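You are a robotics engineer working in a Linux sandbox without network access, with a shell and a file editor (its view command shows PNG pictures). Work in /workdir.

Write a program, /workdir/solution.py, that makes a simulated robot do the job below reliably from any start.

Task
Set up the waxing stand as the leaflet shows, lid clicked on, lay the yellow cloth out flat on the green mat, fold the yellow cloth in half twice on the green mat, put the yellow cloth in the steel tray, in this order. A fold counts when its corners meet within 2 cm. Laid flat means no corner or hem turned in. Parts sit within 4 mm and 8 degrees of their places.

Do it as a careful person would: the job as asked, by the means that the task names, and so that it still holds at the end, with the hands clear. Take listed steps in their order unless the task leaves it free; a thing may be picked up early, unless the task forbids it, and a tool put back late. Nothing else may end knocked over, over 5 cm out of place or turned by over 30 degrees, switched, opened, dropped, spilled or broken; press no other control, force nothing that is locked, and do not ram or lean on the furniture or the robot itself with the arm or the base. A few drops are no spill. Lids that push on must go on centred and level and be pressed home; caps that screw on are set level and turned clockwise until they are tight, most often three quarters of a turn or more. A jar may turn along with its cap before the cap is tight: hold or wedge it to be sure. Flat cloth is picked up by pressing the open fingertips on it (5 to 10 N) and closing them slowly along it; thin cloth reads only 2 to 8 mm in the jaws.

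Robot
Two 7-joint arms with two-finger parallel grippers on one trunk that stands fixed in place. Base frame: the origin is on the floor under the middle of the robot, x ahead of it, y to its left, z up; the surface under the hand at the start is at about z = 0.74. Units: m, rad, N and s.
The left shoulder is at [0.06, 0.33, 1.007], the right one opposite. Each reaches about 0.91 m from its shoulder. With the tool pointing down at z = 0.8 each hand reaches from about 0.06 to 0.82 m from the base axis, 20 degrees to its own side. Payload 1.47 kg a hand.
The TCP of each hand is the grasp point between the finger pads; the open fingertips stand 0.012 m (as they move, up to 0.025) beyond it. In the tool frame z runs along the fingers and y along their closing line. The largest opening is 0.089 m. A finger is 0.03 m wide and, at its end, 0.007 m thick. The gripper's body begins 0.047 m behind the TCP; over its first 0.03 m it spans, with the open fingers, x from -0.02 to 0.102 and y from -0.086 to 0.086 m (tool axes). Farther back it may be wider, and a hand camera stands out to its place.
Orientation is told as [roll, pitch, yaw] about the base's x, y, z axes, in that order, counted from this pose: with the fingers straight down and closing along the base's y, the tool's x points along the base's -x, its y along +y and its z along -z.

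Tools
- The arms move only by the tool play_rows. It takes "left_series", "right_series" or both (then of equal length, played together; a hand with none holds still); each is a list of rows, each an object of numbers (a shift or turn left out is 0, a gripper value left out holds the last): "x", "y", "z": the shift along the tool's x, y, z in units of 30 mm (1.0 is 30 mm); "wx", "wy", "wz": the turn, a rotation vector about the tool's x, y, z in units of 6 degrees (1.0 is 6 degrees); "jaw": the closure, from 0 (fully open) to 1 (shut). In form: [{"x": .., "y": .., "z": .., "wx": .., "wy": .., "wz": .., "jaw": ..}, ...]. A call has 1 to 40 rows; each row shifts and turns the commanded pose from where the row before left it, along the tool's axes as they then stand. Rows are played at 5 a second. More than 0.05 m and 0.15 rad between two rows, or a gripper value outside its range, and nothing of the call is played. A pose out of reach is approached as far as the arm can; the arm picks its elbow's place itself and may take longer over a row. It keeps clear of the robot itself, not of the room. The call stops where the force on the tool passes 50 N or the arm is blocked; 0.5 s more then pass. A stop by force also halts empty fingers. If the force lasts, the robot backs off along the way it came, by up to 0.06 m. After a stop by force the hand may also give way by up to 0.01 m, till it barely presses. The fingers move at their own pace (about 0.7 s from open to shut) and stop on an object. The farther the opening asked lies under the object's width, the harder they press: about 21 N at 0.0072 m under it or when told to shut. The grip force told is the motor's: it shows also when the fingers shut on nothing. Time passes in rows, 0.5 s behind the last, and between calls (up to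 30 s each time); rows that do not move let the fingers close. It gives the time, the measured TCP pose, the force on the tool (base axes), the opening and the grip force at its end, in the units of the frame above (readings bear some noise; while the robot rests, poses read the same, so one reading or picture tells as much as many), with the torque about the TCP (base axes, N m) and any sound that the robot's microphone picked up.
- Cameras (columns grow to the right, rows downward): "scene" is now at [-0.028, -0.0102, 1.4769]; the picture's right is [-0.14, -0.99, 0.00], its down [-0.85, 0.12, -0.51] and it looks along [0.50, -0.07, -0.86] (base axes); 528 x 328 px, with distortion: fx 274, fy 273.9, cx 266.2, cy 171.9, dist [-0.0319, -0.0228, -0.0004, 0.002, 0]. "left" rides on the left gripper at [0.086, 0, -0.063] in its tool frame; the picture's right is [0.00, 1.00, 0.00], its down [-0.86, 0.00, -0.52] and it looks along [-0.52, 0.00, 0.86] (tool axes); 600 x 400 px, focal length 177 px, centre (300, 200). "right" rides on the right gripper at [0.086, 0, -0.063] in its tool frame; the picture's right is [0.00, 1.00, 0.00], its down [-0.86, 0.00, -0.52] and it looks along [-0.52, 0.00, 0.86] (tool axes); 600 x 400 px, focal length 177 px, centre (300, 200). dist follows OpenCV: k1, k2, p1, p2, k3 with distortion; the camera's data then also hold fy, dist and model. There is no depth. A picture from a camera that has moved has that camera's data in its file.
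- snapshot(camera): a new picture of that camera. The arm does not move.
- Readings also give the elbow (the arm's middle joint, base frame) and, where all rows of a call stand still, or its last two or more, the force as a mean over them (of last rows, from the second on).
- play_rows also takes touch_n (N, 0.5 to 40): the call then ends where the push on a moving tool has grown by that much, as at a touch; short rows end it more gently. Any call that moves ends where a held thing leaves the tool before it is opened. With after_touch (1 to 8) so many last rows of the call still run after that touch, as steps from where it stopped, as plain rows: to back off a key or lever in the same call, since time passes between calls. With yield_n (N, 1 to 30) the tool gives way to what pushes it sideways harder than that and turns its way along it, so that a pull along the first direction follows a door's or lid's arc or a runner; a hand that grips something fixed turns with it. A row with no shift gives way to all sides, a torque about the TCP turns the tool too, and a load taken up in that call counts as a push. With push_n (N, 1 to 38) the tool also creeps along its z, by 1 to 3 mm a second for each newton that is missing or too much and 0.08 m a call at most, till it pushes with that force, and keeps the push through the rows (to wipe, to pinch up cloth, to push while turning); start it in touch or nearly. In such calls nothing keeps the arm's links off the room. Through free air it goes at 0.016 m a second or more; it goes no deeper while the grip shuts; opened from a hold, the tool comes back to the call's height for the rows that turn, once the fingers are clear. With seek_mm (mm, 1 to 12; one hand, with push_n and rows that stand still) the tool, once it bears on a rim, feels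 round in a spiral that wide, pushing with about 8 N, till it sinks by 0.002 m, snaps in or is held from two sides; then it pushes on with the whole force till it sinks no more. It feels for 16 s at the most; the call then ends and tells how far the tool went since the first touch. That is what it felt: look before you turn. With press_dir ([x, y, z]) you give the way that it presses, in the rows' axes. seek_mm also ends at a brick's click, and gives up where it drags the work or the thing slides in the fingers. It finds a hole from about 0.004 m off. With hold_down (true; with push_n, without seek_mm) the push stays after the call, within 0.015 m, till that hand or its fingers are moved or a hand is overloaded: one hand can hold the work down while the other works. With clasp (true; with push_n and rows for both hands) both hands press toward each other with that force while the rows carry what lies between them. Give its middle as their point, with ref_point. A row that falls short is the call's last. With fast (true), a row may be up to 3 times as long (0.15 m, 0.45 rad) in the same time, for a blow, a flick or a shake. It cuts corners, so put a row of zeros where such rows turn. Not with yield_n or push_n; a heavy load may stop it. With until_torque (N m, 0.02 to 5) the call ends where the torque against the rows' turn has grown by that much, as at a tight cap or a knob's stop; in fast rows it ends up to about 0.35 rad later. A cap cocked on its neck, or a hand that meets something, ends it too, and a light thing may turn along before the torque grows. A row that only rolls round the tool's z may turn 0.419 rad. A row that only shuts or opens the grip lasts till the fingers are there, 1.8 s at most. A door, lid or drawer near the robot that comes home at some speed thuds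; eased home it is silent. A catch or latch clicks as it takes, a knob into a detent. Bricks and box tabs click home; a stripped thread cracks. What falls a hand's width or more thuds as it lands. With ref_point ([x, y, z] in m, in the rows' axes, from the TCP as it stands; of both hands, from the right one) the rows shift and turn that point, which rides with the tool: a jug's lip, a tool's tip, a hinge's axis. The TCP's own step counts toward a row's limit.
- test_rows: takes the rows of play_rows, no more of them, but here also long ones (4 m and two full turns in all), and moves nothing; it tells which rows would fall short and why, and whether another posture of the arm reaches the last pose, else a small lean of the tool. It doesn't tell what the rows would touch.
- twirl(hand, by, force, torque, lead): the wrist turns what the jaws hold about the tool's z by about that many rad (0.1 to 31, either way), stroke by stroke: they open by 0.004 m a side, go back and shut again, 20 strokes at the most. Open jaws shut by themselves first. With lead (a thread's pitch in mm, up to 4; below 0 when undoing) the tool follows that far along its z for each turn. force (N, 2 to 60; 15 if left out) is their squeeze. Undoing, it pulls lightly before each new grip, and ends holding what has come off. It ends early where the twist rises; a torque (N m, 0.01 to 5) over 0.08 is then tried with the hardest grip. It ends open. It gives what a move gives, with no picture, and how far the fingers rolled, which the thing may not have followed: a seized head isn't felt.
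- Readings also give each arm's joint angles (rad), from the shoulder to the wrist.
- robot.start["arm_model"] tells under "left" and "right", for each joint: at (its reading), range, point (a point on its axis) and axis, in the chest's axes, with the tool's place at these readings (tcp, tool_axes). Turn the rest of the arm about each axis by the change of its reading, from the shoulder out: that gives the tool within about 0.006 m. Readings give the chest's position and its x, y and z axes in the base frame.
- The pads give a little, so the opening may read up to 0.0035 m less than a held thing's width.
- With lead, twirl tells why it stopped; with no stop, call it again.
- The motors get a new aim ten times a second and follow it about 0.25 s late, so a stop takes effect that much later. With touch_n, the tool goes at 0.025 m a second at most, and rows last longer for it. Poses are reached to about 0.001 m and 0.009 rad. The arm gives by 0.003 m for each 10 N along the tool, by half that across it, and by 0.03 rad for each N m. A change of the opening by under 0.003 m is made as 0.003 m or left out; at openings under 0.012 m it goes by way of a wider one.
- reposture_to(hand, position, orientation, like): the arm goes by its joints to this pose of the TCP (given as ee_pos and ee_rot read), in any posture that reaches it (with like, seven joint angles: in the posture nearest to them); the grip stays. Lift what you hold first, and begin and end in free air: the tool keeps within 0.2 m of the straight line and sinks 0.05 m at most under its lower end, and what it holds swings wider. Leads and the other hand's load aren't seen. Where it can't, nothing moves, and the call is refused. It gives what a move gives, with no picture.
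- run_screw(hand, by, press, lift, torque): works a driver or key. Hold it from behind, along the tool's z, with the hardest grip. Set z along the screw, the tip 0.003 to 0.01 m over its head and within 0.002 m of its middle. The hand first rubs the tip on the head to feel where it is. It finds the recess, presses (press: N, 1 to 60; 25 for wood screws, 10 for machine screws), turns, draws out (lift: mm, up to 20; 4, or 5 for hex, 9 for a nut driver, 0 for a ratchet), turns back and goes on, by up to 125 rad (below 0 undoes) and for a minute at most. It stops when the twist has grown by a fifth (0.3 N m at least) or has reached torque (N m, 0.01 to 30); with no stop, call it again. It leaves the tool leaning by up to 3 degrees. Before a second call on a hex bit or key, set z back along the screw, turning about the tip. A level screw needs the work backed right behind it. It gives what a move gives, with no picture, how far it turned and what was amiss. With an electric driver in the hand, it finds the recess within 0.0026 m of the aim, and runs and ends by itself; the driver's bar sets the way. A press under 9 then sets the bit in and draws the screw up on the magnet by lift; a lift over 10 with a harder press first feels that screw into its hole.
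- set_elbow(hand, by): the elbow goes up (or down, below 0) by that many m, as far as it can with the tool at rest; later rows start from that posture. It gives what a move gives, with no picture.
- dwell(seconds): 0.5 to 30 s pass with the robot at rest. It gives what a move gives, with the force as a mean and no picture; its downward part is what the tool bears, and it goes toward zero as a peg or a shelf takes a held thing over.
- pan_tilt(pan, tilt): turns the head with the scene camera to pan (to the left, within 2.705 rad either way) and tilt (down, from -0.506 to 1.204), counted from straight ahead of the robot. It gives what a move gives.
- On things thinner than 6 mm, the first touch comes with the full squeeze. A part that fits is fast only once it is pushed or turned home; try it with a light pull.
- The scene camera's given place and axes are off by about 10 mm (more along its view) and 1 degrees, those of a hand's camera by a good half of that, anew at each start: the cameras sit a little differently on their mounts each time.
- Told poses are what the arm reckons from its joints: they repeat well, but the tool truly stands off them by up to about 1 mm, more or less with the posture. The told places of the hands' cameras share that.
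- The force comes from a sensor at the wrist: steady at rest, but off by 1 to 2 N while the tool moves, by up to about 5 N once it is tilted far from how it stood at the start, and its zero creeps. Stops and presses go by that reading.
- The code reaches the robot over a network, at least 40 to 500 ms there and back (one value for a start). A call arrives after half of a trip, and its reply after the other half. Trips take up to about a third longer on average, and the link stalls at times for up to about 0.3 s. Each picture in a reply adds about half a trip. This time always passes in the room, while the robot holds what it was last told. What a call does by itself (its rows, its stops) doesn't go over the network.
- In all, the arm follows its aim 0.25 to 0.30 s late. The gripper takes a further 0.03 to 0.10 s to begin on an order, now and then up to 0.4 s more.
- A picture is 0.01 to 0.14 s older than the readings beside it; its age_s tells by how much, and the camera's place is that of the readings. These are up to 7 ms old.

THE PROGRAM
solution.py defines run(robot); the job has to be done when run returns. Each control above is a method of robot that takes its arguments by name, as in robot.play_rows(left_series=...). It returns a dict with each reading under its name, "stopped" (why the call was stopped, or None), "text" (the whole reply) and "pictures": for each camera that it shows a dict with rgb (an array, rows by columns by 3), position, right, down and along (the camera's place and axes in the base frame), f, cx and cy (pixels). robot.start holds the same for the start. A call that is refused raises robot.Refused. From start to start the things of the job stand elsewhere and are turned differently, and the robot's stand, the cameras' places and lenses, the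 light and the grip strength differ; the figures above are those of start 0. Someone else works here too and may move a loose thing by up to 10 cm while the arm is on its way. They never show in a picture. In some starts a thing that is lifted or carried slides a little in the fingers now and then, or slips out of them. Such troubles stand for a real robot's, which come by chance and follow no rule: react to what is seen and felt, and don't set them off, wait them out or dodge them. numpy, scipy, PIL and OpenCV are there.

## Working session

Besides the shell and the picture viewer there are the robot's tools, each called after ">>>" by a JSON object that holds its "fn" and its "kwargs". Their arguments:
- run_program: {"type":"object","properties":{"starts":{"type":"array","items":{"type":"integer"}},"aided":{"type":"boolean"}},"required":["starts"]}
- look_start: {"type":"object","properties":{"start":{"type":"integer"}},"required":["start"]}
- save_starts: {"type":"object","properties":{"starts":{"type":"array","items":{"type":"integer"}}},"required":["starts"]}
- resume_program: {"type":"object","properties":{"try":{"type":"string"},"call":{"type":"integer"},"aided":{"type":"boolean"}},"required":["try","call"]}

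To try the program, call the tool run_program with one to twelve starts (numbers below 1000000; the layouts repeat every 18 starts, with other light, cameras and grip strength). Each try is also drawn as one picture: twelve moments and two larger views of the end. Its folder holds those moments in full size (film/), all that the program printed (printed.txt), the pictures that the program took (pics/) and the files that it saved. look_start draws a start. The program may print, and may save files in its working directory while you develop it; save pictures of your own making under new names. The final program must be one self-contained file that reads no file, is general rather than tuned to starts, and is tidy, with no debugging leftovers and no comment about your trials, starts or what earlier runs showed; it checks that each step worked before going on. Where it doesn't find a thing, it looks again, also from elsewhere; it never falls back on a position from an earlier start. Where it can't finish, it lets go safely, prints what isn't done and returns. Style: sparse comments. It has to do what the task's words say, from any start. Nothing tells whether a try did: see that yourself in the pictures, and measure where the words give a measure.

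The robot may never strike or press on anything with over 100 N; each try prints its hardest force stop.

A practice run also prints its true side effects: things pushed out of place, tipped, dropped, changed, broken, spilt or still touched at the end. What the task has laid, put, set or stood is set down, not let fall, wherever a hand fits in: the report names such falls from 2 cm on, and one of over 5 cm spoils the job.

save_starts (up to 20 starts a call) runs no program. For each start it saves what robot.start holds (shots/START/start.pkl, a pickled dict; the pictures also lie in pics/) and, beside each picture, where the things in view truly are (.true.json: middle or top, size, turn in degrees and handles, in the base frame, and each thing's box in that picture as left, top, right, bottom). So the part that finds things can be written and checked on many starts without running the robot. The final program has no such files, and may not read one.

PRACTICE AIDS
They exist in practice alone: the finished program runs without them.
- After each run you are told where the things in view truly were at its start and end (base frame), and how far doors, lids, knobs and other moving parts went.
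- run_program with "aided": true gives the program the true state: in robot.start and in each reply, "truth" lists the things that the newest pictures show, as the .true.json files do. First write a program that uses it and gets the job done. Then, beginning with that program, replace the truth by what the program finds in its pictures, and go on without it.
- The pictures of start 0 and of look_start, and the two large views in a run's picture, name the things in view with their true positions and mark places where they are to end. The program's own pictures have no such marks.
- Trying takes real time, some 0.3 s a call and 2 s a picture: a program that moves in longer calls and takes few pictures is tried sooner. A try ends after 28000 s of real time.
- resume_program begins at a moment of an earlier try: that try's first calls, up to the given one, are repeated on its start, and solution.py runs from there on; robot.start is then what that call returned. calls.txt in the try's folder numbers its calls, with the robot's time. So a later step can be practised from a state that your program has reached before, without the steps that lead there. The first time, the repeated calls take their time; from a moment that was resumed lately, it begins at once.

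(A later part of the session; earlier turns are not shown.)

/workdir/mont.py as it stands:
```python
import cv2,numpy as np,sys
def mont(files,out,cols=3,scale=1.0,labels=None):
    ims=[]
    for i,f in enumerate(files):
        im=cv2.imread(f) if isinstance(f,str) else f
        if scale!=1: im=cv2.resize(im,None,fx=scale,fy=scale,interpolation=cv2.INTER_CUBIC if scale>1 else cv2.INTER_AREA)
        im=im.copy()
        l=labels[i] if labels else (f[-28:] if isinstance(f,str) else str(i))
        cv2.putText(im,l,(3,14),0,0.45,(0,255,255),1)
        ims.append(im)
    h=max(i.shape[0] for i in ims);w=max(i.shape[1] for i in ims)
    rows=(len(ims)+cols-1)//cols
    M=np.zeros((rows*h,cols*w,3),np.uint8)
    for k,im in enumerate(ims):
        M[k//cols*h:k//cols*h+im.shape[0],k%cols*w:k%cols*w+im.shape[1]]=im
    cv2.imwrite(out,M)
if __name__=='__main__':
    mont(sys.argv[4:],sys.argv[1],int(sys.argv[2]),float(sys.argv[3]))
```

```bash
cd /workdir && cat dev/site.py && cat dev/log.py && cat dev/run_cloth.py dev/run_stand.py dev/run_x.py mk.sh lg.sh st.sh
```

```text
MAT = Shape(rectangle(MAT_SIDE, MAT_SIDE), MAT_TOP, 'green', 0.15, cell=0.007, yaws=(-0.8, 0.8))
PLATE = Shape(rectangle(0.25, 0.1), 0.748, 'bright', 0.3, cell=0.004)
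LEAFLET = Shape(rectangle(0.03, 0.42), 0.745, 'bright', 0.4, cell=0.005, sides=(1, 2, 3), yaws=(-0.7, 0.7))
TRAY = Shape(rectangle(0.218, 0.218), 0.765, 'pale', 0.11, cell=0.003, yaws=(-np.pi / 4, np.pi / 4))
TRAY.cues = [('pale', (-0.5, 1, -0.5))]
CAMERA = np.array([0.086, 0, -0.063])
PARK = {h: Pose([0.34, 0.42 * s, 1.06], 2.6 * s) for h, s in SIDE.items()}


def prism(outline, place, low, high):
    points = along_outline(outline, 0.008)[0]
    heights = np.linspace(low, high, int((high - low) / 0.012) + 2)
    return placed(np.concatenate([level(points, z) for z in heights]), place)


def strain(hand, pose):
    """What a pose costs the arm; infinite out of reach."""
    span = stretch(hand, pose)
    if not 0.135 < span < ARM_SPAN or wrist_room(hand, pose.p, pose.yaw) < 0.12:
        return np.inf
    return 40 * max(0, 0.19 - span) + 20 * max(0, span - 0.6) + 2.5 * np.linalg.norm(pose.lean)


def own_yaw(hand, p, yaw):
    """The same yaw, counted as the hand's last joint can take it."""
    middle = azimuth(hand, p) + SIDE[hand] * np.pi
    return middle + wrap(yaw - middle)


def drawn_in(hand, pose):
    while stretch(hand, pose) > ARM_SPAN:
        pose = pose.shifted(at(-0.005 * heading(azimuth(hand, pose.p)), 0))
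    return pose


class Site:
    """What is known of the table, and moves that keep clear of it."""

    def __init__(self, body):
        self.body = body
        self.mounts = {}
        self.obstacles = {}
        self.mat = self.leaflet = None

    def cloud(self, but=()):
        return np.concatenate([[[0, 0, 0]]] + [c for name, c in self.obstacles.items() if name not in but])

    def room(self, pose, width, cloud):
        corners = np.concatenate([box_corners(box) for box in hand_boxes(width)[[1, 2, 4, 5, 6, 7, 8]]])
        near = cloud[np.linalg.norm(cloud - pose.p + 0.1 * pose.R[:, 2], axis=1) < 0.25]
        above = np.min(corners @ pose.R[2]) + pose.p[2] - TABLE
        return min(above, clearance(pose, width, near)) if len(near) else above

    def other_hand(self, hand):
        other = HANDS[hand == 'left']
        pose = self.body.aim[other]
        wrist = pose.p - 0.27 * pose.R[:, 2]
        arm = np.linspace(wrist, self.body.state[other + '_elbow'], 8)[:, None] + 0.06 * np.r_[np.eye(3), -np.eye(3)]
        return np.r_[hand_points(pose, self.body.width(other)), arm.reshape(-1, 3)]

    def route(self, hand, goal, floor, width, but=()):
        """The lowest clear way up, across and down."""
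        here, cloud = self.body.aim[hand], np.r_[self.cloud(but), self.other_hand(hand)]
        options = []
        for rise in np.arange(0, 0.2, 0.03):
            a, b = (drawn_in(hand, p.raised(max(p.p[2], floor + rise))) for p in (here, goal))
            for share in (0.5, 0.0, 1.0):
                middle = a.toward(b, share)
                middle = drawn_in(hand, Pose((a.p + b.p) / 2, middle.yaw, middle.lean))
                poses = [p.toward(q, t) for p, q in ((a, middle), (middle, b)) for t in np.linspace(0, 1, 7)]
                room = min(self.room(p, width, cloud) for p in poses)
                sound = all(stretch(hand, p) > 0.135 and wrist_room(hand, p.p, p.yaw) > 0 for p in poses)
                options.append((min(room, 0.02) - (not sound), -len(options), [a, middle, b, goal]))
                if options[-1][0] >= 0.02:
                    return options[-1][2]
        return max(options)[2]

    def tuck(self, hand):
        elbow = np.array(self.body.state[hand + '_elbow'])[:2] - SHOULDER[hand][:2]
        if SIDE[hand] * (elbow @ heading(azimuth(hand, self.body.aim[hand].p) + np.pi / 2)) > 0.07:
            self.body.call('set_elbow', hand=hand, by=0.2)

    def travel(self, hand, goal, floor=0.86, jaw=None, but=(), **options):
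        body = self.body
        width = body.width(hand) if jaw is None else max(body.width(hand), OPENING * (1 - jaw))
        self.tuck(hand)
        arrived = body.go(hand, *self.route(hand, goal, floor, width, but), jaw=jaw, rest=2, **options)
        self.tuck(hand)
        return arrived

    def park(self, *hands):
        for hand in hands:
            self.travel(hand, PARK[hand], floor=0.95)

    def look(self, camera):
        view = View(self.body.call('snapshot', camera=camera)['pictures'][camera], self.mounts.get(camera, np.zeros(6)))
        if camera in HANDS:
            pose = self.body.pose(camera)
            for box in [*hand_boxes(self.body.width(camera))[:6], np.array([(-0.03, -0.056, -0.056), (0.032, 0.056, -0.045)])]:
                view.hide(box_corners(box) @ pose.R.T + pose.p)
        return view

    def viewpoint(self, hand, point, yaw=None, lean=None, behind=0.0):
        """A pose that brings the hand's camera to the point or as near to it as may be."""
        cloud, way = np.r_[self.cloud(), self.other_hand(hand)], heading(azimuth(hand, point))
        wish = self.body.aim[hand].yaw if yaw is None else own_yaw(hand, point, yaw)
        options = []
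        for turn in np.arange(-3, 3.1, 0.25):
            for tilt in [0 * way, 0.2 * way, 0.4 * way] if lean is None else [lean]:
                for back in (0, 0.02, 0.05, 0.1, 0.15, 0.2, 0.3, -0.05, -0.1):
                    pose = Pose(point, wish + turn, tilt)
                    pose = pose.shifted(at(-back * way, 0) - pose.R @ (CAMERA - [behind, 0, 0]))
                    cost = strain(hand, pose) + 25 * abs(back) + abs(turn) * (0.3 if yaw is None else 4)
                    options.append((cost, len(options), pose))
        for cost, _, pose in sorted(options):
            if np.isfinite(cost) and self.room(pose, OPENING, cloud) > 0.02:
                return pose
        raise Trouble('found no place to look from')

    def look_from(self, hand, point, yaw=None, lean=None, jaw=None, behind=0.0):
        self.travel(hand, self.viewpoint(hand, point, yaw, lean, behind), jaw=jaw)
        return self.look(hand)

    def find_mat(self):
        self.body.follow({h: [self.body.aim[h].raised(max(1.03, self.body.aim[h].p[2]))] for h in HANDS}, jaw=1)
        self.park(*HANDS)
        for head in (None, (0, 1.0), (0.4, 0.9), (-0.4, 0.9), (0, 0.7)):
            if head:
                self.body.call('pan_tilt', pan=head[0], tilt=head[1])
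            view = self.look('scene')
            for place in MAT.search([view], (0.25, -0.5), (0.85, 0.5)):
                self.mat, share = MAT.fit([view], place)
                if share > 0.4:
                    return
        raise Trouble('the green mat is not to be seen')

    def calibrate(self, camera, views):
        """Finds how a camera really sits, from the mat's edges in its pictures."""
        x = np.r_[np.zeros(6), self.mat]
        doubt = np.r_[[0.02] * 3, [0.01] * 3, [0.02, 0.02, 0.05] if camera in HANDS else [1e-5] * 3]

        def misfit(y, seen):
            for view in views:
                view.set_mount(y[:6])
            return np.r_[MAT.misfit(views, seen, y[6:]), (y - np.r_[np.zeros(6), self.mat]) / doubt]

        for reach in (25, 8, 3, 2):
            seen = [MAT.sightings(view, x[6:], reach, all_sides=True) for view in views]
            x = least_squares(misfit, x, loss='cauchy', f_scale=reach / 6, x_scale=doubt, args=(seen,)).x
            off = misfit(x, seen)[:-9]
        if np.sum(np.abs(off) < 1) < 100 * len(views):
            return False
        self.mounts[camera], self.mat = x[:6], x[6:]
        return True

    def study_mat(self, hand):
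        side, views = SIDE[hand], []
        for attempt in range(2):
            for ahead, aside, height, yaw, lean in ((0.05, 0.2, 0.28, 3.1, 0), (0.05, -0.05, 0.2, 3.1, 0),
                                                    (-0.1, -0.1, 0.25, 1.6, 0), (0.0, -0.05, 0.25, 1.6, 0.4),
                                                    (-0.1, 0.1, 0.3, 0.3, 0)):
                point = at(self.mat[:2] + [ahead, side * aside], TABLE + height + 0.03 * attempt)
                views.append(self.look_from(hand, point, side * yaw, np.array([0, -side * lean]), jaw=1))
            if self.calibrate(hand, views):
                return views
        raise Trouble(f'the {hand} camera does not show the mat clearly')

    def note_leaflet(self, views):
        for place in LEAFLET.search(views, self.mat[:2] + [0.1, -0.3], self.mat[:2] + [0.45, 0.7]):
            across, up = np.meshgrid(np.linspace(-0.22, 0.22, 23), np.linspace(0, 1, 18))
            sheet = np.stack([0.193 * up - 0.018, across, TABLE + 0.268 * up], -1).reshape(-1, 3)
            self.leaflet, self.obstacles['leaflet'] = place, placed(sheet, place)

    def behind_leaflet(self, xy):
        if self.leaflet is None:
            return np.zeros(xy.shape[:-1], bool)
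        ahead, aside = np.moveaxis(turned(xy - self.leaflet[:2], -self.leaflet[2]), -1, 0)
        return (ahead > -0.02) & (np.abs(aside) < 0.21 + 0.2 * ahead)


LOG = open('log.txt', 'w')
np.set_printoptions(precision=4, suppress=True, linewidth=200)
BODY = []
def log(*a):
    print('%6.1f' % (BODY[0].state['clock'] if BODY else 0), '#%d' % COUNT[0], *[str(x).replace('np.float64', '').replace('array', '').replace('\n ', '') if not isinstance(x, str) else x for x in a], file=LOG, flush=True)
COUNT = [0]
ELB = {}
def elbow_off(b, h):
    return float(SIDE[h] * (np.array(b.state[h + '_elbow'])[:2] - SHOULDER[h][:2]) @ heading(azimuth(h, b.state[h + '_ee_pos']) + np.pi / 2))
_init, _call = Body.__init__, Body.call
def init(s, robot):
    _init(s, robot); BODY.append(s)
def call(s, name, **k):
    COUNT[0] += 1
    o = _call(s, name, **k)
    for h in HANDS:
        e = elbow_off(s, h)
        if abs(e) > 0.09 and abs(e - ELB.get(h, 0)) > 0.03: log('   elbow', h, round(e, 2), name)
        if abs(e - ELB.get(h, 0)) > 0.03: ELB[h] = e
    extra = [l for l in o['text'].split('\n') if l and not any(l.startswith(w) for w in ('clock', 'left_', 'right_', 'chest', 'head', 'left joints', 'right joints', 'pictures', 'taken'))]
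    extra = [e for e in extra if 'changed by as much' not in e and 'stops so far' not in e and not (name == 'set_elbow' and 'out of reach' in e)]
    if extra: log('   >>', name, [e[:200] for e in extra])
    return o
Body.__init__, Body.call = init, call
def true(name):
    return [t for t in BODY[0].state.get('truth', []) if name in t['name']]
def truth(stand, part, tag):
    b = BODY[0]
    if 'truth' not in b.state: return
    if tag != 'set': b.call('snapshot', camera='left')
    key = {'pot': 'wax pot', 'billet': 'sample billet'}.get(part.name, part.name.split()[-1])
    T = true(key)
    if T:
        p = b.pose('left').p
        t = min(T, key=lambda t: np.linalg.norm(t['centre'] - p))
        s = stand.seat(part.seat)
        log('   TRUE', tag, part.name, 'rel tcp', ((t['centre'] - p) * 1000).round(1), 'rel seat', ((t['centre'][:2] - s[:2]) * 1000).round(1), 'z', t['foot_top_z'], 'tilt', t['tilt'], 'yaw', round(np.degrees(wrap(np.radians(t['yaw']) - s[2], np.pi))))
import pickle
def own():
    c = true('yellow cloth')
    return np.array(c[0]['own_corners']) if c else None
def cloth_truth(tag=''):
    c = true('yellow cloth')
    if c:
        o = own()
        log('   TRUE', tag, c[0]['own_corners'], 'open', c[0]['lies_open'], 'top', c[0]['top_z'], 'd01 12 23 30 02 13', [round(1000 * np.linalg.norm(o[i] - o[j])) for i, j in ((0, 1), (1, 2), (2, 3), (3, 0), (0, 2), (1, 3))])
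SHOWN = [0]
def show(seen, *points):
    im = np.repeat(seen.mask[..., None].astype(np.uint8) * 120, 3, 2)
    def px(p): return tuple(int(v) for v in np.rint((np.asarray(p)[:2] - seen.plan.xy[0, 0]) / seen.plan.cell)[::-1])
    for p in points: cv2.circle(im, px(p), 4, (0, 255, 0), 1)
    if own() is not None:
        for p in own(): cv2.circle(im, px(p), 3, (0, 0, 255), -1)
    SHOWN[0] += 1
    cv2.imwrite('sil_%02d.png' % SHOWN[0], im[::-1, ::-1])
def checkpoint(site, tag):
    pickle.dump({k: v for k, v in vars(site).items() if k != 'body'}, open('site.pkl', 'wb'))
    log('CHECKPOINT', tag)
def resume(robot, run):
    b = Body(robot); site = Site(b)
    vars(site).update(pickle.load(open(f'/workdir/runs/{run}/site.pkl', 'rb')))
    return b, site, Cloth(site)
def refresh(cam='scene'):
    BODY[0].call('snapshot', camera=cam)
def guarded(f):
    def run(robot):
        try: f(robot)
        except Exception:
            import traceback; log('CRASH', traceback.format_exc()[-700:])
    return run
def variant():
    n = int(open('/workdir/dev/variant').read()); open('/workdir/dev/variant', 'w').write(str(n + 1)); log('VARIANT', n); return n
def stage(tag):
    c = true('yellow cloth')
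    if c:
        o = own(); D = lambda i, j, n=3: round(1000 * np.linalg.norm((o[i] - o[j])[:n]))
        P = [(0, 1), (1, 2), (2, 3), (3, 0), (0, 2), (1, 3)]
        log('STAGE', tag, 'open', c[0]['lies_open'], [D(*p) for p in P], 'xy', [D(*p, 2) for p in P] if tag in ('fold1', 'fold2', 'tray') else '', 'z', ((o[:, 2] - 0.744) * 1000).round().astype(int).tolist())
@guarded
def run(robot):
    b=Body(robot);site=Site(b)
    site.find_mat();log('mat',site.mat)
    views=site.study_mat('left');site.note_leaflet(views);site.park('left')
    site.study_mat('right');site.park('right');checkpoint(site,'calibrated');log(site.mat,site.leaflet)
    c=Cloth(site)
    for attempt in range(2):
        try:
            if not c.open_up():
                log('STAGE open_up failed'); c.put_down(); continue
            seen=c.survey();stage('rough')
            for i in range(2):
                if seen.share<0.5 or seen.share>0.95: break
                ok=c.spread(seen)
                seen=c.survey();stage('spread' if ok else 'spread missed')
            if seen.share>0.93: break
        except Slipped as e:
            log('STAGE slipped',e); c.put_down()
    else: return
    for i in range(2):
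        ok=c.fold_once(seen); seen=c.survey(); stage('fold1' if ok else 'fold1 missed')
        if ok: break
    for i in range(2):
        ok=c.fold_again(seen); seen=c.survey(); stage('fold2' if ok else 'fold2 missed')
        if ok: break
    c.aside('left'); c.find_tray()
    assert c.stow(seen)
    site.look_from('right',at(c.tray,1.0),jaw=1,behind=0.06); stage('tray')
def run(robot):
    b=Body(robot);site=Site(b)
    site.find_mat();log('mat',site.mat)
    views=site.study_mat('left');log('mat',site.mat,site.mounts)
    st=Stand(site);st.survey(views);log('mat',site.mat,site.mounts,'leaflet',site.leaflet,'plate',st.plate,st.loose)
    st.set_up()
    site.park('left');site.look('scene')
@guarded
def run(robot):
    v=variant()
    b,site,c=resume(robot,'057_start6' if v<3 else '057_start3')
    v%=3
    near,inward=(np.array([0.5146,-0.0992]),np.array([-0.1896,-0.9819])) if site.mat[1]<0 else (np.array([0.5274,0.0643]),np.array([-0.1601,-0.9871]))
    w,push,n,deep=[(0.04,10,1,0.042),(0.056,7,1,0.046),(0.04,7,4,0.042)][v]
    p=Pinch.inside(near+deep*inward,across(inward),-w/2,w/2,4.7,centred=True)
    h='left'
    pose=c.pinch_pose(h,p,LYING+0.004,np.r_[site.cloud(),site.other_hand(h)])
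    j={h:jaw_for(w)}
    c.press({h:pose},j,push); c.level_pads(j,push); site.look(h); cloth_truth()
    for a,e in ((w,w*2/3),(w*2/3,w/3),(w/3,0)):
        c.drag({h:np.zeros(2)},{h:np.repeat(np.linspace(jaw_for(a),jaw_for(e),4)[1:],n)},push)
        log(b.width(h),round(c.imbalance(h),2),b.force(h),b.aim[h].p); site.look(h); cloth_truth()
    c.rise([h],0.012,jaw=1,rest=2); c.rise([h],0.03); log('width',b.width(h)); site.look(h); cloth_truth()
#!/bin/bash
cd /workdir; cat dev/motion.py dev/vision.py dev/site.py dev/stand.py $(ls dev/cloth.py 2>/dev/null) dev/log.py > solution.py; cat >> solution.py
python3 -m py_compile solution.py
#!/bin/bash
# lg.sh rundir [full]
if [ -n "$2" ]; then sed -E 's/d01 12 23 30 02 13//' $1/log.txt | cut -c1-250; else sed -E 's/TRUE +[a-z]* ?\[\[.*\]\]/T/; s/d01 12 23 30 02 13//' $1/log.txt | cut -c1-200; fi
#!/bin/bash
cd /workdir; for d in $(ls -d runs/$1_start* | sort -V); do echo "== $d"; grep -E -A${2:-0} --no-group-separator 'STAGE|CRASH|Error|Trouble|Slipped' $d/log.txt | sed 's/STAGE //' | cut -c1-170; done
```

```bash
cd /workdir && cat dev/stand.py
```

```text
PLATE_TOP = 0.748
RING, SLOTS = -0.085, (0.005, 0.095)


class Part:
    """A part of the stand. Each grip is the turn of the hand against the part, the width and a cost."""

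    def __init__(self, name, shape, height, grips, finger_floor, seat, foot, entry):
        self.name, self.shape, self.height, self.grips = name, shape, height, grips
        self.finger_floor, self.seat, self.foot, self.entry = finger_floor, seat, foot, entry
        self.seated = shape.lifted(foot - TABLE)

    def cloud(self, place, foot=TABLE):
        top = min(self.height, self.shape.points[:, 2].max() - TABLE + 0.003)
        return np.r_[prism(self.shape.outline, place, foot, foot + top),
                     prism(circle(0.009, 8), place, foot + top, foot + self.height)]


def all_round(width):
    return [(turn, width, 0) for turn in np.arange(24) * np.pi / 12]


REST = Shape(rectangle(0.016, 0.07), 0.788, 'blue', 0.2, solid_from=0.743)
REST.points[:, 2] = np.interp(np.abs(REST.points[:, 1]), [0.0215, 0.022, 0.027], [0.78, 0.789, 0.794])
REST_GRIPS = [(np.pi / 2, 0.016, 0), (-np.pi / 2, 0.016, 0), (0, 0.07, 1.5), (np.pi, 0.07, 1.5)]
POT = Part('pot', Shape(circle(0.0237), 0.798, 'red', 0.25, rim=True), 0.058, all_round(0.05), 0.026,
           RING, PLATE_TOP, 0.03)
LID = Part('lid', Shape(circle(0.028), 0.756, 'red', 0.3, solid_from=0.742), 0.016, all_round(0.056), 0.0025,
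           RING, 0.798, 0.02)
DAUBER = Part('dauber', Shape(circle(0.0205), 0.78, 'orange', 0.15), 0.074, all_round(0.018), 0.045, RING, 0.774, 0.05)
RESTS = [Part(name, REST, 0.054, REST_GRIPS, 0.017, slot, PLATE_TOP, 0.024)
         for name, slot in zip(('first rest', 'second rest'), SLOTS)]
BILLET = Part('billet', Shape(rectangle(0.14, 0.04), 0.764, 'bright', 0.4, cell=0.003), 0.024,
              [(0, 0.04, 0), (np.pi, 0.04, 0)], 0.003, np.mean(SLOTS), 0.788, 0.024)
BILLET.seated = Shape(BILLET.shape.outline, 0.812, 'warm', 0.04, cell=0.003)
PARTS = [POT, LID, DAUBER, *RESTS, BILLET]


class Stand:
    """Sets up the waxing stand with the left hand."""
    hand = 'left'

    def __init__(self, site):
        self.site, self.body = site, site.body
        self.plate = None
        self.loose = {}
        self.pot_offset = np.zeros(3)
        self.left = list(PARTS)

    def overview(self, attempt=0):
        site = self.site
        spots = ([(0.12, 0.22, 1.6, 0), (0.12, 0.42, 3.1, 0.35), (-0.03, 0.38, 0.6, 0)],
                 [(0.1, 0.05, 1.0, 0), (0.18, 0.3, 3.1, 0.45), (0.05, 0.5, 4.6, 0)])[attempt % 2]
        return [site.look_from(self.hand, at(site.mat[:2] + (x, y), TABLE + 0.31), yaw, np.array([lean, 0]), jaw=1)
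                for x, y, yaw, lean in spots]

    def area(self):
        return self.site.mat[:2] + [-0.2, -0.15], self.site.mat[:2] + [0.36, 0.7]

    def find_parts(self, views):
        self.loose.clear()
        for shape in dict.fromkeys(part.shape for part in reversed(self.left)):
            parts = [part for part in self.left if part.shape is shape]
            for part, place in zip(parts, shape.search(views, *self.area(), len(parts), self.taken_up)):
                self.note(part, shape.fit(views, place, (3, 2))[0])

    def taken_up(self, xy):
        """Where no further part can be standing."""
        taken = self.site.behind_leaflet(xy)
        for place, half in [(self.plate, (0.125, 0.05))] + [
                (self.loose[p.name], p.shape.outline.max(0) + 0.005) for p in self.left if p.name in self.loose]:
            taken |= np.all(np.abs(turned(xy - place[:2], -place[2])) < half, -1)
        return taken

    def note(self, part, place):
        self.loose[part.name] = place
        self.site.obstacles[part.name] = part.cloud(place)

    def find_plate(self, views):
        site = self.site
        for place in PLATE.search(views, *self.area()):
            views = [site.look_from(self.hand, at(placed([[along, 0.0]], place)[0], TABLE + 0.21), place[2] + np.pi / 2)
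                     for along in (-0.06, 0.06)]
            place, share = PLATE.fit(views, place)
            if share > 0.5:
                self.plate = min((place + [0, 0, turn] for turn in (0, np.pi)), key=lambda p: -self.slot_marks(views, p))
                site.obstacles['plate'] = np.r_[
                    prism(circle(0.032), self.seat(RING), PLATE_TOP, 0.77),
                    np.concatenate([prism(rectangle(0.028, 0.084), self.seat(s), PLATE_TOP, 0.762) for s in SLOTS])]
                return True
        return False

    @staticmethod
    def slot_marks(views, place):
        """How much straight edge there is where the outer slot would be with the plate lying this way round."""
        across = np.arange(-0.018, 0.0181, 0.001) + SLOTS[1]
        grid = np.stack(np.meshgrid(across, np.linspace(-0.03, 0.03, 25), [0.758]), -1)[:, :, 0]
        total = 0
        for view in views:
            px = view.project(placed(grid, place))
            if view.shows(px).all():
                total += np.abs(np.median(np.diff(sample(view.tone('bright'), px), axis=1), axis=0)).sum()
        return total

    def seat(self, along):
        return np.r_[placed([[along, 0.0]], self.plate)[0], self.plate[2]]

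    def target(self, part):
        return self.seat(part.seat) + {LID: 1, DAUBER: 0.5}.get(part, 0) * self.pot_offset

    def survey(self, mat_views):
        site = self.site
        for attempt in range(3):
            views = self.overview(attempt)
            site.calibrate(self.hand, mat_views + views)
            if site.leaflet is None:
                site.note_leaflet(views + mat_views[-1:])
            if self.plate is not None or self.find_plate(views):
                self.find_parts(views)
                if len(self.loose) == len(self.left):
                    return
        if self.plate is None:
            raise Trouble('the base plate is not to be seen')

    def inspect(self, shape, place, within):
        """Finds an outline from straight above, near the given place."""
        long = shape.radius > 0.05
        yaw = place[2] + np.pi / 2 if long else None
        if long and np.cos(yaw - azimuth(self.hand, place)) > 0:
            yaw += np.pi
        for _ in range(3):
            view = self.site.look_from(self.hand, at(place, shape.z + (0.2 if long else 0.16)), yaw, jaw=0)
            found = shape.near([view], place, within)
            if found is None or np.linalg.norm(found[:2] - place[:2]) < 0.008:
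                break
            place = found
        return found

    def locate(self, part):
        for attempt in range(4):
            place = self.inspect(part.shape, self.loose[part.name], 0.02) if part.name in self.loose else None
            if place is not None:
                self.note(part, place)
                return place
            self.find_parts(self.overview(attempt))
        raise Trouble(f'the {part.name} is not to be found')

    def holds(self, part, place, foot, turns, width, lean):
        """Poses of the hand that hold the part at this place."""
        depth, drop = min(0.012, part.height / 2), 0.015 * abs(np.sin(lean))
        for turn in turns:
            yaw = own_yaw(self.hand, place, place[2] + turn)
            pose = Pose(at(place, foot + part.finger_floor + depth * np.cos(lean) + drop), yaw, lean * heading(yaw))
            yield pose.shifted((depth - fingertip(width)) * pose.R[:, 2])

    def cost(self, pose, width, cloud, lift):
        cost = max(strain(self.hand, pose), strain(self.hand, pose.shifted(lift * UP)))
        if np.isfinite(cost):
            room = min(self.site.room(pose.shifted(z * UP), width, cloud) for z in (0, lift / 2))
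            cost += 300 * max(0, 0.012 - room) + 50 * (room < 0.001)
        return cost + 0.15 * abs(pose.yaw - self.body.aim[self.hand].yaw)

    def plan(self, part, place, foot):
        """The best pair of poses for taking the part and for setting it in."""
        cloud, seat = self.site.cloud(but=[part.name]), self.target(part)
        around = self.site.cloud(but=[part.name, 'plate'] + [p.name for p in PARTS if p.seat == part.seat])
        best = (np.inf,)
        for lean in sorted(np.arange(-0.9, 0.91, 0.075), key=abs):
            if 5 * abs(lean) > best[0]:
                break
            for width in {grip[1] for grip in part.grips}:
                turns, _, extra = zip(*(grip for grip in part.grips if grip[1] == width))
                gap = min(OPENING, width + 0.022)
                take = min((self.cost(p, gap, cloud, part.height), i, p)
                           for i, p in enumerate(self.holds(part, place, foot, turns, width, lean)))
                if take[0] < best[0]:
                    put = min((self.cost(p, width + 0.012, around, 0.04), i, p)
                              for i, p in enumerate(self.holds(part, seat, part.foot, turns, width, lean)))
                    best = min(best, (take[0] + put[0] + extra[0], width, gap, take[2], put[2]), key=lambda b: b[0])
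        if not np.isfinite(best[0]):
            raise Trouble(f'the {part.name} is out of reach')
        return best[1:]

    def take(self, part, shape, place, foot):
        """Grips the part if it is still at its place; gives its width and the poses here and at its seat."""
        body, site, hand = self.body, self.site, self.hand
        width, gap, take, put = self.plan(part, place, foot)
        above = take.shifted((part.height - part.finger_floor + 0.012) * UP)
        if not site.travel(hand, above, floor=0.85, jaw=jaw_for(gap), but=[part.name]):
            return None
        now = shape.near([site.look(hand)], place, 0.006)
        log('check', part.name, now is not None and (now - place).round(4), 'lean', take.lean.round(2), 'w', width)
        if now is None or np.linalg.norm(now[:2] - place[:2]) > 0.0045:
            return None
        if self.lower(take, 6, step=0.01) < 0.002:
            body.grip([hand], np.linspace(jaw_for(gap), jaw_for(width - 0.01), 5))
            body.grip([hand], [1])
            if self.holding(width):
                return width, take, put
            body.grip([hand], [jaw_for(gap)] * 3)
        body.go(hand, above)
        return None

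    def lower(self, goal, force, step=0.004):
        """Goes down until the hand bears on something, twice to be sure; gives its height over the goal."""
        height = np.inf
        for _ in range(4):
            arrived = self.body.go(self.hand, goal, step=step, rest=1, touch_n=force)
            before, height = height, self.body.pose(self.hand).p[2] - goal.p[2]
            if arrived or before - height < 0.002:
                break
        return height

    def holding(self, width):
        return abs(self.body.width(self.hand) - width + 0.001) < 0.004 and 'left the tool' not in str(self.body.state['stopped'])

    def carry(self, part, width, foot, put):
        site, here = self.site, self.body.aim[self.hand]
        cloud = site.cloud(but=['leaflet'])
        path = np.linspace(here.p[:2], put.p[:2], 20)
        near = np.linalg.norm(cloud[:, None, :2] - path, axis=-1).min(1) < part.shape.radius + 0.03
        floor = cloud[near, 2].max(initial=TABLE) + 0.018 + here.p[2] - foot
        self.body.go(self.hand, here.shifted(0.02 * UP), step=0.01)
        arrived = self.holding(width) and site.travel(self.hand, put.shifted((part.entry + 0.008) * UP), floor, step=0.03)
        return arrived and self.holding(width)

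    def set_in(self, part, put):
        """Lowers the held part into its seat; tells whether it went in."""
        body, hand = self.body, self.hand
        height = self.lower(put.shifted(-0.005 * UP), 4) - 0.005
        log('touch', part.name, round(height, 4))
        if height > (0.011 if part is BILLET else 0.007):
            body.grip([hand], [1] * 3, push_n=8, seek_mm=6, press_dir=[float(v) for v in -put.R[2]])
            height = body.pose(hand).p[2] - put.p[2]
            log('seek', part.name, (body.pose(hand).p - put.p).round(4), body.force(hand))
        return height < (0.016 if part in (POT, DAUBER) else 0.012)

    def press(self, snaps, most):
        """Presses down a millimetre at a time until the lid is heard to snap."""
        start = self.body.aim[self.hand]
        for depth in np.arange(0.001, 0.013, 0.001):
            if self.body.snaps > snaps or self.body.force(self.hand)[2] > most:
                break
            self.body.go(self.hand, start.shifted(-depth * UP), rest=1)

    def press_lid_home(self, place, snaps):
        pose = min((Pose(at(place, LID.seated.z + fingertip(0.036)), own_yaw(self.hand, place, yaw), lean)
                    for yaw in np.arange(12) * np.pi / 6 for lean in [(0, 0)]),
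                   key=lambda p: self.cost(p, 0.036, self.site.cloud(but=['pot', 'lid']), 0.03))
        self.site.travel(self.hand, pose.shifted(0.025 * UP), jaw=jaw_for(0.036), but=['pot', 'lid'])
        self.lower(pose.shifted(-0.003 * UP), 4)
        self.press(snaps, 30)
        self.body.go(self.hand, pose.shifted(0.03 * UP), step=0.015)

    def let_go(self, part, width):
        body, hand = self.body, self.hand
        if body.force(hand)[2] > 3:
            body.go(hand, body.pose(hand))
        body.grip([hand], [jaw_for(width + 0.012)] * 3)
        body.go(hand, body.aim[hand].shifted((part.height - part.finger_floor + 0.02) * UP), step=0.015)

    def put_back(self, part, width, take):
        body, hand = self.body, self.hand
        body.go(hand, body.aim[hand].shifted(0.02 * UP), step=0.01)
        self.site.travel(hand, take.shifted(0.02 * UP), floor=body.aim[hand].p[2] + 0.02, step=0.03)
        self.lower(take.shifted(-0.004 * UP), 4)
        self.let_go(part, width)

    def fit(self, part):
        body, site, hand = self.body, self.site, self.hand
        seat, snaps, misplaced = self.seat(part.seat), body.snaps, None
        for _ in range(7):
            shape, place, foot = misplaced or (part.shape, self.locate(part), TABLE)
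            grip = self.take(part, shape, place, foot)
            if grip is None:
                continue
            width, take, put = grip
            truth(self, part, 'taken')
            misplaced = None
            site.obstacles.pop(part.name, None)
            carried = self.carry(part, width, foot, put)
            truth(self, part, 'carried' if carried else 'LOST')
            if not (carried and self.set_in(part, put)):
                if self.holding(width):
                    self.put_back(part, width, take)
                continue
            if part is LID:
                self.press(snaps, 18)
            self.let_go(part, width)
            site.obstacles[part.name] = part.cloud(seat, part.foot)
            place = self.inspect(part.seated, seat, 0.008 if part is not BILLET else 0.02)
            log('seen', part.name, place is not None and (place - seat).round(4))
            truth(self, part, 'set')
            if place is None:
                self.loose.pop(part.name, None)
            elif part in (DAUBER, BILLET) and np.linalg.norm(place[:2] - self.target(part)[:2]) > 0.0024:
                misplaced = part.seated, place, part.foot
            else:
                for _ in range(2):
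                    if part is LID and body.snaps == snaps:
                        self.press_lid_home(place, snaps)
                if part is LID and body.snaps == snaps:
                    raise Trouble('the lid did not click on')
                if part in (POT, LID):
                    self.pot_offset = np.r_[place[:2] - seat[:2], 0]
                return
        raise Trouble(f'the {part.name} could not be set in')

    def set_up(self):
        while self.left:
            self.fit(self.left[0])
            self.loose.pop(self.left.pop(0).name, None)
```

```bash
cd /workdir && cat dev/vision.py; cat sv.py; ls; ls runs | tail -30
```

```text
TABLE = 0.74
MAT_TOP = 0.743
MAT_SIDE = 0.39


def turned(points, yaw):
    points = np.asarray(points, float)
    R = rotvec([0, 0, yaw])
    return points @ R.T if points.shape[-1] == 3 else points @ R[:2, :2].T


def placed(points, place):
    """Points of a model that stands at place: x, y and yaw."""
    points = turned(points, place[2])
    points[..., :2] += place[:2]
    return points


def level(xy, z):
    xy = np.asarray(xy, float)
    return np.concatenate([xy, np.full(xy.shape[:-1] + (1,), z)], -1)


def rectangle(length, width):
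    return np.array([[1, -1], [1, 1], [-1, 1], [-1, -1]]) * [length / 2, width / 2]


def circle(radius, n=24):
    return radius * heading(np.arange(n) * 2 * np.pi / n).T


def along_outline(corners, spacing, margin=0.0):
    """Points on the sides of a polygon, and the way of the side at each."""
    points, ways = [], []
    for a, b in zip(corners, np.roll(corners, -1, 0)):
        length = np.linalg.norm(b - a)
        n = max(1, int((length - 2 * margin) / spacing))
        for s in margin + (np.arange(n) + 0.5) / n * (length - 2 * margin):
            points.append(a + s * unit(b - a))
            ways.append(unit(b - a))
    return np.array(points), np.array(ways)


def sample(image, px):
    return ndimage.map_coordinates(image, [px[..., 1], px[..., 0]], order=1, mode='nearest')


class View:
    """A picture with its camera; mount is the camera's turn and shift from where it is told to be."""

    def __init__(self, picture, mount=np.zeros(6)):
        self.rgb = np.asarray(picture['rgb'], np.float32)
        self.told = np.array(picture['position']), np.array([picture[k] for k in ('right', 'down', 'along')])
        self.focal = np.array([picture['f'], picture.get('fy', picture['f'])])
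        self.centre = np.array([picture['cx'], picture['cy']]) - 0.5
        self.dist = np.array(picture.get('dist', np.zeros(5)), float)
        self.clear = np.ones(self.rgb.shape[:2], np.uint8)
        self.set_mount(mount)

    def set_mount(self, mount):
        position, axes = self.told
        self.position, self.axes = position + mount[3:] @ axes, rotvec(mount[:3]) @ axes

    def distort(self, u):
        k1, k2, p1, p2, k3 = self.dist
        x, y = u[..., 0], u[..., 1]
        r = np.minimum(x * x + y * y, 2.0)
        scale = 1 + r * (k1 + r * (k2 + r * k3))
        return np.stack([x * scale + 2 * p1 * x * y + p2 * (r + 2 * x * x),
                         y * scale + 2 * p2 * x * y + p1 * (r + 2 * y * y)], -1)

    def project(self, points):
        c = (np.asarray(points) - self.position) @ self.axes.T
        return self.distort(c[..., :2] / np.maximum(c[..., 2:], 1e-3)) * self.focal + self.centre

    def rays(self, px):
        seen = (np.asarray(px, float) - self.centre) / self.focal
        u = seen.copy()
        for _ in range(8 if self.dist.any() else 0):
            u += seen - self.distort(u)
        return level(u, 1.0) @ self.axes

    def on_level(self, px, z):
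        rays = self.rays(px)
        return self.position[:2] + rays[..., :2] * (z - self.position[2]) / np.minimum(rays[..., 2:], -1e-3)

    def shows(self, px):
        rows, columns = self.clear.shape
        i = np.rint(np.clip(px, -1, 1e4)).astype(int)
        inside = (i[..., 0] > 0) & (i[..., 0] < columns - 1) & (i[..., 1] > 0) & (i[..., 1] < rows - 1)
        return inside & (self.clear[np.clip(i[..., 1], 0, rows - 1), np.clip(i[..., 0], 0, columns - 1)] > 0)

    def hide(self, points, margin=3):
        points = points[(points - self.position) @ self.axes[2] > 0.01]
        if len(points):
            hull = cv2.convexHull(np.rint(self.project(points)).astype(np.int32))
            cv2.fillConvexPoly(self.clear, hull, 0)
            cv2.polylines(self.clear, [hull], True, 0, 2 * margin)

    def edges(self, image, points, ways, reach, least=2.5):
        """Where the image falls most steeply across each piece of an outline that runs anticlockwise from above."""
        px = self.project(points)
        way = self.project(points + 0.001 * ways) - px
        normal = way[:, ::-1] * [-1, 1] / np.linalg.norm(way, axis=1, keepdims=True)
        offsets = np.arange(-reach - 1, reach + 1.1, 0.5)
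        lines = px[:, None] + offsets[:, None] * normal[:, None]
        fall = -ndimage.gaussian_filter1d(sample(image, lines), 1.6, axis=1, order=1, mode='nearest') * 2
        best = np.clip(fall.argmax(1), 1, len(offsets) - 2)
        a, b, c = (fall[np.arange(len(px)), best + k] for k in (-1, 0, 1))
        shift = offsets[best] + 0.25 * np.clip((a - c) / np.minimum(a - 2 * b + c, -1e-9), -2, 2)
        found = px + shift[:, None] * normal
        good = (b > least) & (np.abs(shift) < reach) & self.shows(found + 3 * normal) & self.shows(found - 3 * normal)
        return good, found, normal

    def tone(self, name, linear=False):
        """How much each pixel has of a colour. On the log scale shade matters little; the linear keeps edges true."""
        r, g, b = np.moveaxis(self.rgb if linear else np.log(self.rgb + 12), -1, 0)
        return {'bright': lambda: r,
                'dark': lambda: -g,
                'pale': lambda: b,
                'green': lambda: g - r,
                'warm': lambda: r - b,
                'blue': lambda: b - r,
                'red': lambda: r - g - np.abs(g - b),
                'yellow': lambda: np.minimum(r, g) - b,
                'orange': lambda: np.minimum(r - b, 2.5 * (g - b))}[name]()


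class Plan:
    """A grid over a part of the table, on which pictures are laid out as seen from straight above."""

    def __init__(self, low, high, cell):
        self.cell = cell
        self.xy = np.stack(np.meshgrid(*(np.arange(a, b, cell) for a, b in zip(low, high)), indexing='ij'), -1)

    def of(self, view, image, z):
        px = view.project(level(self.xy, z)).astype(np.float32)
        laid = cv2.remap(image, px[..., 0], px[..., 1], cv2.INTER_LINEAR)
        return np.where(view.shows(px), laid, np.nan)


class Shape:
    """The outline of a thing's top, and the colour in which it stands out."""

    def __init__(self, outline, z, tone, least, solid_from=None, cell=0.002, sides=range(4), yaws=None, rim=False):
        self.outline, self.z, self.tone, self.least, self.cell, self.sides = outline, z, tone, least, cell, sides
        self.edge = 'dark' if rim else tone
        self.cues = [(tone, (1, 0, -1))] + [('dark', (0.5, -1, 0.5))] * rim
        self.radius = np.linalg.norm(outline, axis=1).max()
        self.round = len(outline) > 4
        self.yaws = [0.0] if self.round else np.arange(*(yaws or (0, np.pi)), 2 * cell / self.radius)
        self.levels = [z] if solid_from is None else [solid_from, (solid_from + z) / 2, z]
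        self.points, self.ways = along_outline(level(outline, z), min(0.005, self.radius / 20), 0 if self.round else 0.002)
        self.outward = self.ways[:, 1::-1] * [1, -1]
        self.side = np.rint(np.arctan2(self.outward[:, 1], self.outward[:, 0]) / (np.pi / 2)).astype(int) % 4

    def lifted(self, rise):
        shape = copy.copy(self)
        shape.z, shape.points, shape.levels = self.z + rise, self.points + rise * UP, [z + rise for z in self.levels]
        return shape

    def near(self, views, place, within):
        """The outline's place if it is found close to the given one."""
        starts = self.search(views, place[:2] - within - self.cell, place[:2] + within + self.cell)
        for start, least in [(start, 0.55) for start in starts] + [(place, 0.8)]:
            found, share = self.fit(views, start)
            if share > least:
                return found
        return None

    def laid_out(self, views, plan, tone):
        laid = np.array([np.min([plan.of(v, v.tone(tone), z) for z in self.levels], 0) for v in views])
        seen = np.isfinite(laid).sum(0)
        nearest = ndimage.distance_transform_edt(seen == 0, return_distances=False, return_indices=True)
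        image = np.nansum(laid, 0) / np.maximum(seen, 1)
        return cv2.GaussianBlur((image[tuple(nearest)] if seen.any() else image).astype(np.float32), (0, 0), 0.7)

    def search(self, views, low, high, count=1, barred=None):
        """The best places of the outline, judged mainly by the contrast at its weakest side."""
        cell, half = self.cell, int(self.radius / self.cell) + 4
        plan = Plan(np.subtract(low, half * cell), np.add(high, half * cell), cell)
        cues = [(self.laid_out(views, plan, tone), weights) for tone, weights in self.cues]
        best, turn = np.full(plan.xy.shape[:2], -9.0), np.zeros(plan.xy.shape[:2])
        for yaw in self.yaws:
            scores = np.zeros((len(self.sides),) + best.shape)
            for score, side in zip(scores, self.sides):
                for image, weights in cues:
                    kernel = np.zeros((2 * half + 1,) * 2, np.float32)
                    for offset, weight in zip((-1.8, 0, 1.8), weights):
                        points = (self.points[:, :2] + offset * cell * self.outward)[self.side == side]
                        cells = np.rint(turned(points, yaw) / cell).astype(int) + half
                        np.add.at(kernel, tuple(cells.T), weight / len(points))
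                    score += cv2.filter2D(image, -1, kernel)
            score = 0.8 * scores.min(0) + 0.2 * scores.mean(0)
            turn[score > best] = yaw
            best = np.maximum(best, score)
        best[np.any((plan.xy < low) | (plan.xy > high), -1)] = -9
        if barred:
            best[barred(plan.xy)] = -9
        found = []
        while len(found) < count and best.max() > self.least:
            i = np.unravel_index(best.argmax(), best.shape)
            found.append(np.r_[plan.xy[i], turn[i]])
            self.last = best[i]
            best[np.linalg.norm(plan.xy - plan.xy[i], axis=-1) < 0.035] = -9
        return found

    def sightings(self, view, place, reach, all_sides=False):
        """Edge points for the sides that face away from the camera: only they are true outlines."""
        points = placed(self.points, place)
        good, found, normal = view.edges(view.tone(self.edge, linear=True), points, turned(self.ways, place[2]), reach)
        away = np.sum(turned(self.outward, place[2]) * (view.position - points)[:, :2], 1) < 0.004
        away = (away | all_sides) & view.shows(view.project(points))
        good &= away
        return self.points[good], found[good], normal[good], away.sum()

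    @staticmethod
    def misfit(views, sightings, place):
        return np.concatenate([np.sum((v.project(placed(points, place)) - found) * normal, 1)
                               for v, (points, found, normal, _) in zip(views, sightings)])

    def fit(self, views, place, reaches=(7, 3, 2)):
        """Refines a place on the edges in the pictures; gives it and the share of the outline that bears it out."""
        for reach in reaches:
            seen, start = [self.sightings(v, place, reach) for v in views], np.array(place, float)
            result = least_squares(lambda p: np.r_[self.misfit(views, seen, p), (p - start) * [50, 50, 2]], start,
                                   loss='cauchy', f_scale=reach / 4, x_scale=[0.002, 0.002, 0.03])
            place = result.x
        shown = max(sum(s[3] for s in seen), 0.25 * len(self.points))
        return place, np.sum(np.abs(result.fun[:-3]) < 1.5) / shown
import sys,glob,cv2,re,json,numpy as np
from mont import mont
# sv.py cols scale run:call ... ; the survey pair that ends with that call, laid flat
import importlib.util
src=open('dev/motion.py').read()+open('dev/vision.py').read()
exec(src)
def pic(f):
    j=json.load(open(f[:-4]+'.json')); j['rgb']=cv2.imread(f)[...,::-1]; return j
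def flat(d,call,n=2):
    fs=sorted(glob.glob(d+'/pics/*.png'))
    calls=[l.split() for l in open(d+'/calls.txt')]
    k=sum(1 for c in calls if c[0].isdigit() and int(c[0])<=call and c[-1]=='snapshot')
    fs=[f for f in fs if not f.split('/')[-1].startswith('000')]
    return fs[k-n:k]
if __name__=='__main__':
    ims=[];names=[]
    for a in sys.argv[3:]:
        r,c=a.split(':'); d=glob.glob('runs/'+r.replace('_','_start'))[0]
        import pickle
        S=pickle.load(open((glob.glob(d+'/site.pkl') or ['runs/038_start0/site.pkl'])[0],'rb'))
        plan=Plan(S['mat'][:2]-0.22,S['mat'][:2]+0.22,0.001); tot=0;W=0
        for f in flat(d,int(c)):
            cam=f.split('_')[-1][:-4]; v=View(pic(f),S['mounts'].get(cam,np.zeros(6)))
            laid=np.stack([plan.of(v,np.ascontiguousarray(v.rgb[...,i]),0.745) for i in (2,1,0)],-1)
            w=(np.isfinite(laid[...,0])/np.linalg.norm(level(plan.xy,0.745)-v.position,axis=-1)**40)[...,None]
            tot=tot+w*np.nan_to_num(laid);W=W+w
        im=(tot/np.maximum(W,1e-9))[::-1,::-1]; im=np.clip(im*220/np.percentile(im,97),0,255)
        ims.append(np.ascontiguousarray(im.astype(np.uint8)));names.append(a)
    mont(ims,'v/a.png',int(sys.argv[1]),float(sys.argv[2]),names)
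__pycache__
crop.py
dev
last.sh
lg.sh
mk.sh
mont.py
pics
pr.sh
runs
shots
solution.py
st.sh
start0
sv.py
sv.sh
v
045_start0
046_start0
047_start0
048_start0
049_start0
050_start0
051_start0
052_start0
053_start0
054_start0
055_start0
056_start0
057_start1
057_start10
057_start11
057_start13
057_start15
057_start17
057_start2
057_start3
057_start4
057_start6
057_start8
057_start9
058_start6
059_start6
060_start6
061_start6
062_start6
063_start6
```

```bash
cd /workdir && python3 sv.py 3 1.0 057_1:95 057_2:80 057_6:88 057_8:85 057_9:83 057_11:106 057_13:86 057_15:96 057_17:116 && ./st.sh 057
```

```text
== runs/057_start1
 223.4 #95 rough open 0.79 [310, 295, 213, 239, 402, 329] xy  z [8, 2, 9, 2]
 250.2 #108 spread missed open 0.76 [288, 261, 203, 239, 390, 296] xy  z [8, 0, 5, 1]
 271.8 #117 slipped the hands are in the way of each other
 288.2 #125 CRASH Traceback (most recent call last):
IndexError: list index out of range
== runs/057_start2
 166.8 #80 rough open 0.79 [309, 309, 202, 251, 415, 321] xy  z [7, 0, 0, 8]
 190.2 #94 spread missed open 0.75 [289, 273, 187, 252, 398, 291] xy  z [6, 0, 0, 10]
 204.9 #101 slipped the hands are in the way of each other
 218.5 #109 CRASH Traceback (most recent call last):
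IndexError: list index out of range
== runs/057_start3
 209.8 #91 slipped the cloth slipped out of the fingers
 363.7 #161 rough open 0.35 [182, 68, 256, 257, 118, 261] xy  z [17, 9, 0, -8]
== runs/057_start4
 186.7 #110 open_up failed
 330.3 #192 open_up failed
== runs/057_start6
 182.3 #88 rough open 0.8 [302, 305, 223, 227, 407, 321] xy  z [0, 0, 4, 2]
 223.2 #111 spread open 0.99 [316, 313, 306, 305, 446, 431] xy  z [1, 1, 2, 20]
 256.3 #128 fold1 open 0.5 [6, 316, 26, 306, 316, 306] xy [0, 316, 16, 305, 316, 305] z [6, 0, 0, 21]
 334.6 #161 fold2 open 0.25 [9, 8, 48, 40, 15, 45] xy [7, 8, 48, 40, 14, 45] z [6, 1, 1, -1]
 372.9 #182 tray open 0.26 [20, 4, 26, 14, 19, 25] xy [19, 4, 26, 12, 18, 25] z [8, 2, 2, 0]
== runs/057_start8
 191.3 #85 rough open 0.72 [293, 277, 217, 178, 360, 305] xy  z [2, 3, 1, 3]
 237.9 #110 spread open 0.98 [314, 315, 309, 306, 444, 435] xy  z [1, 2, 2, 15]
 277.1 #125 fold1 open 0.51 [8, 316, 18, 309, 316, 309] xy [1, 316, 11, 309, 316, 309] z [8, 0, 0, 15]
 356.7 #158 fold2 open 0.27 [90, 24, 80, 24, 104, 65] xy [90, 24, 80, 24, 104, 65] z [0, 0, 0, 0]
 396.1 #179 tray open 0.35 [169, 41, 173, 34, 207, 136] xy [169, 41, 173, 33, 206, 136] z [9, -3, 1, 1]
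== runs/057_start9
 164.1 #83 rough open 0.69 [232, 262, 217, 206, 343, 301] xy  z [17, 0, 0, 2]
 179.4 #91 slipped the hands are in the way of each other
 194.8 #101 CRASH Traceback (most recent call last):
IndexError: list index out of range
== runs/057_start10
 191.2 #87 rough open 0.49 [160, 298, 203, 149, 299, 256] xy  z [4, 2, -13, 0]
 272.0 #125 open_up failed
== runs/057_start11
 242.7 #106 rough open 0.69 [227, 244, 219, 200, 350, 272] xy  z [0, 1, 3, 2]
 266.0 #116 slipped the hands are in the way of each other
 286.9 #126 CRASH Traceback (most recent call last):
IndexError: list index out of range
== runs/057_start13
 188.6 #86 rough open 0.78 [297, 288, 255, 194, 405, 309] xy  z [7, 21, 3, 0]
 210.5 #99 spread missed open 0.75 [283, 245, 236, 195, 383, 284] xy  z [7, 0, 1, 0]
 227.8 #105 slipped the hands are in the way of each other
 243.4 #114 CRASH Traceback (most recent call last):
IndexError: list index out of range
== runs/057_start15
 207.2 #96 rough open 0.74 [249, 267, 233, 200, 375, 285] xy  z [4, 0, 1, 5]
 227.9 #106 slipped the hands are in the way of each other
 243.9 #114 CRASH Traceback (most recent call last):
IndexError: list index out of range
== runs/057_start17
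 122.2 #54 slipped the cloth slipped out of the fingers
 250.8 #116 rough open 0.84 [279, 276, 305, 297, 400, 411] xy  z [14, -53, 16, 22]
 292.6 #138 spread open 0.96 [314, 309, 290, 296, 430, 424] xy  z [7, 1, 13, 0]
 328.6 #154 fold1 open 0.49 [2, 310, 17, 311, 312, 309] xy [2, 310, 1, 311, 312, 309] z [0, 1, 17, 0]
 400.5 #184 fold2 open 0.25 [9, 24, 17, 14, 18, 19] xy [6, 11, 8, 14, 10, 18] z [6, 0, 21, 6]
 439.2 #205 tray open 0.26 [11, 25, 19, 12, 25, 12] xy [10, 9, 11, 12, 18, 10] z [6, 1, 24, 8]
```

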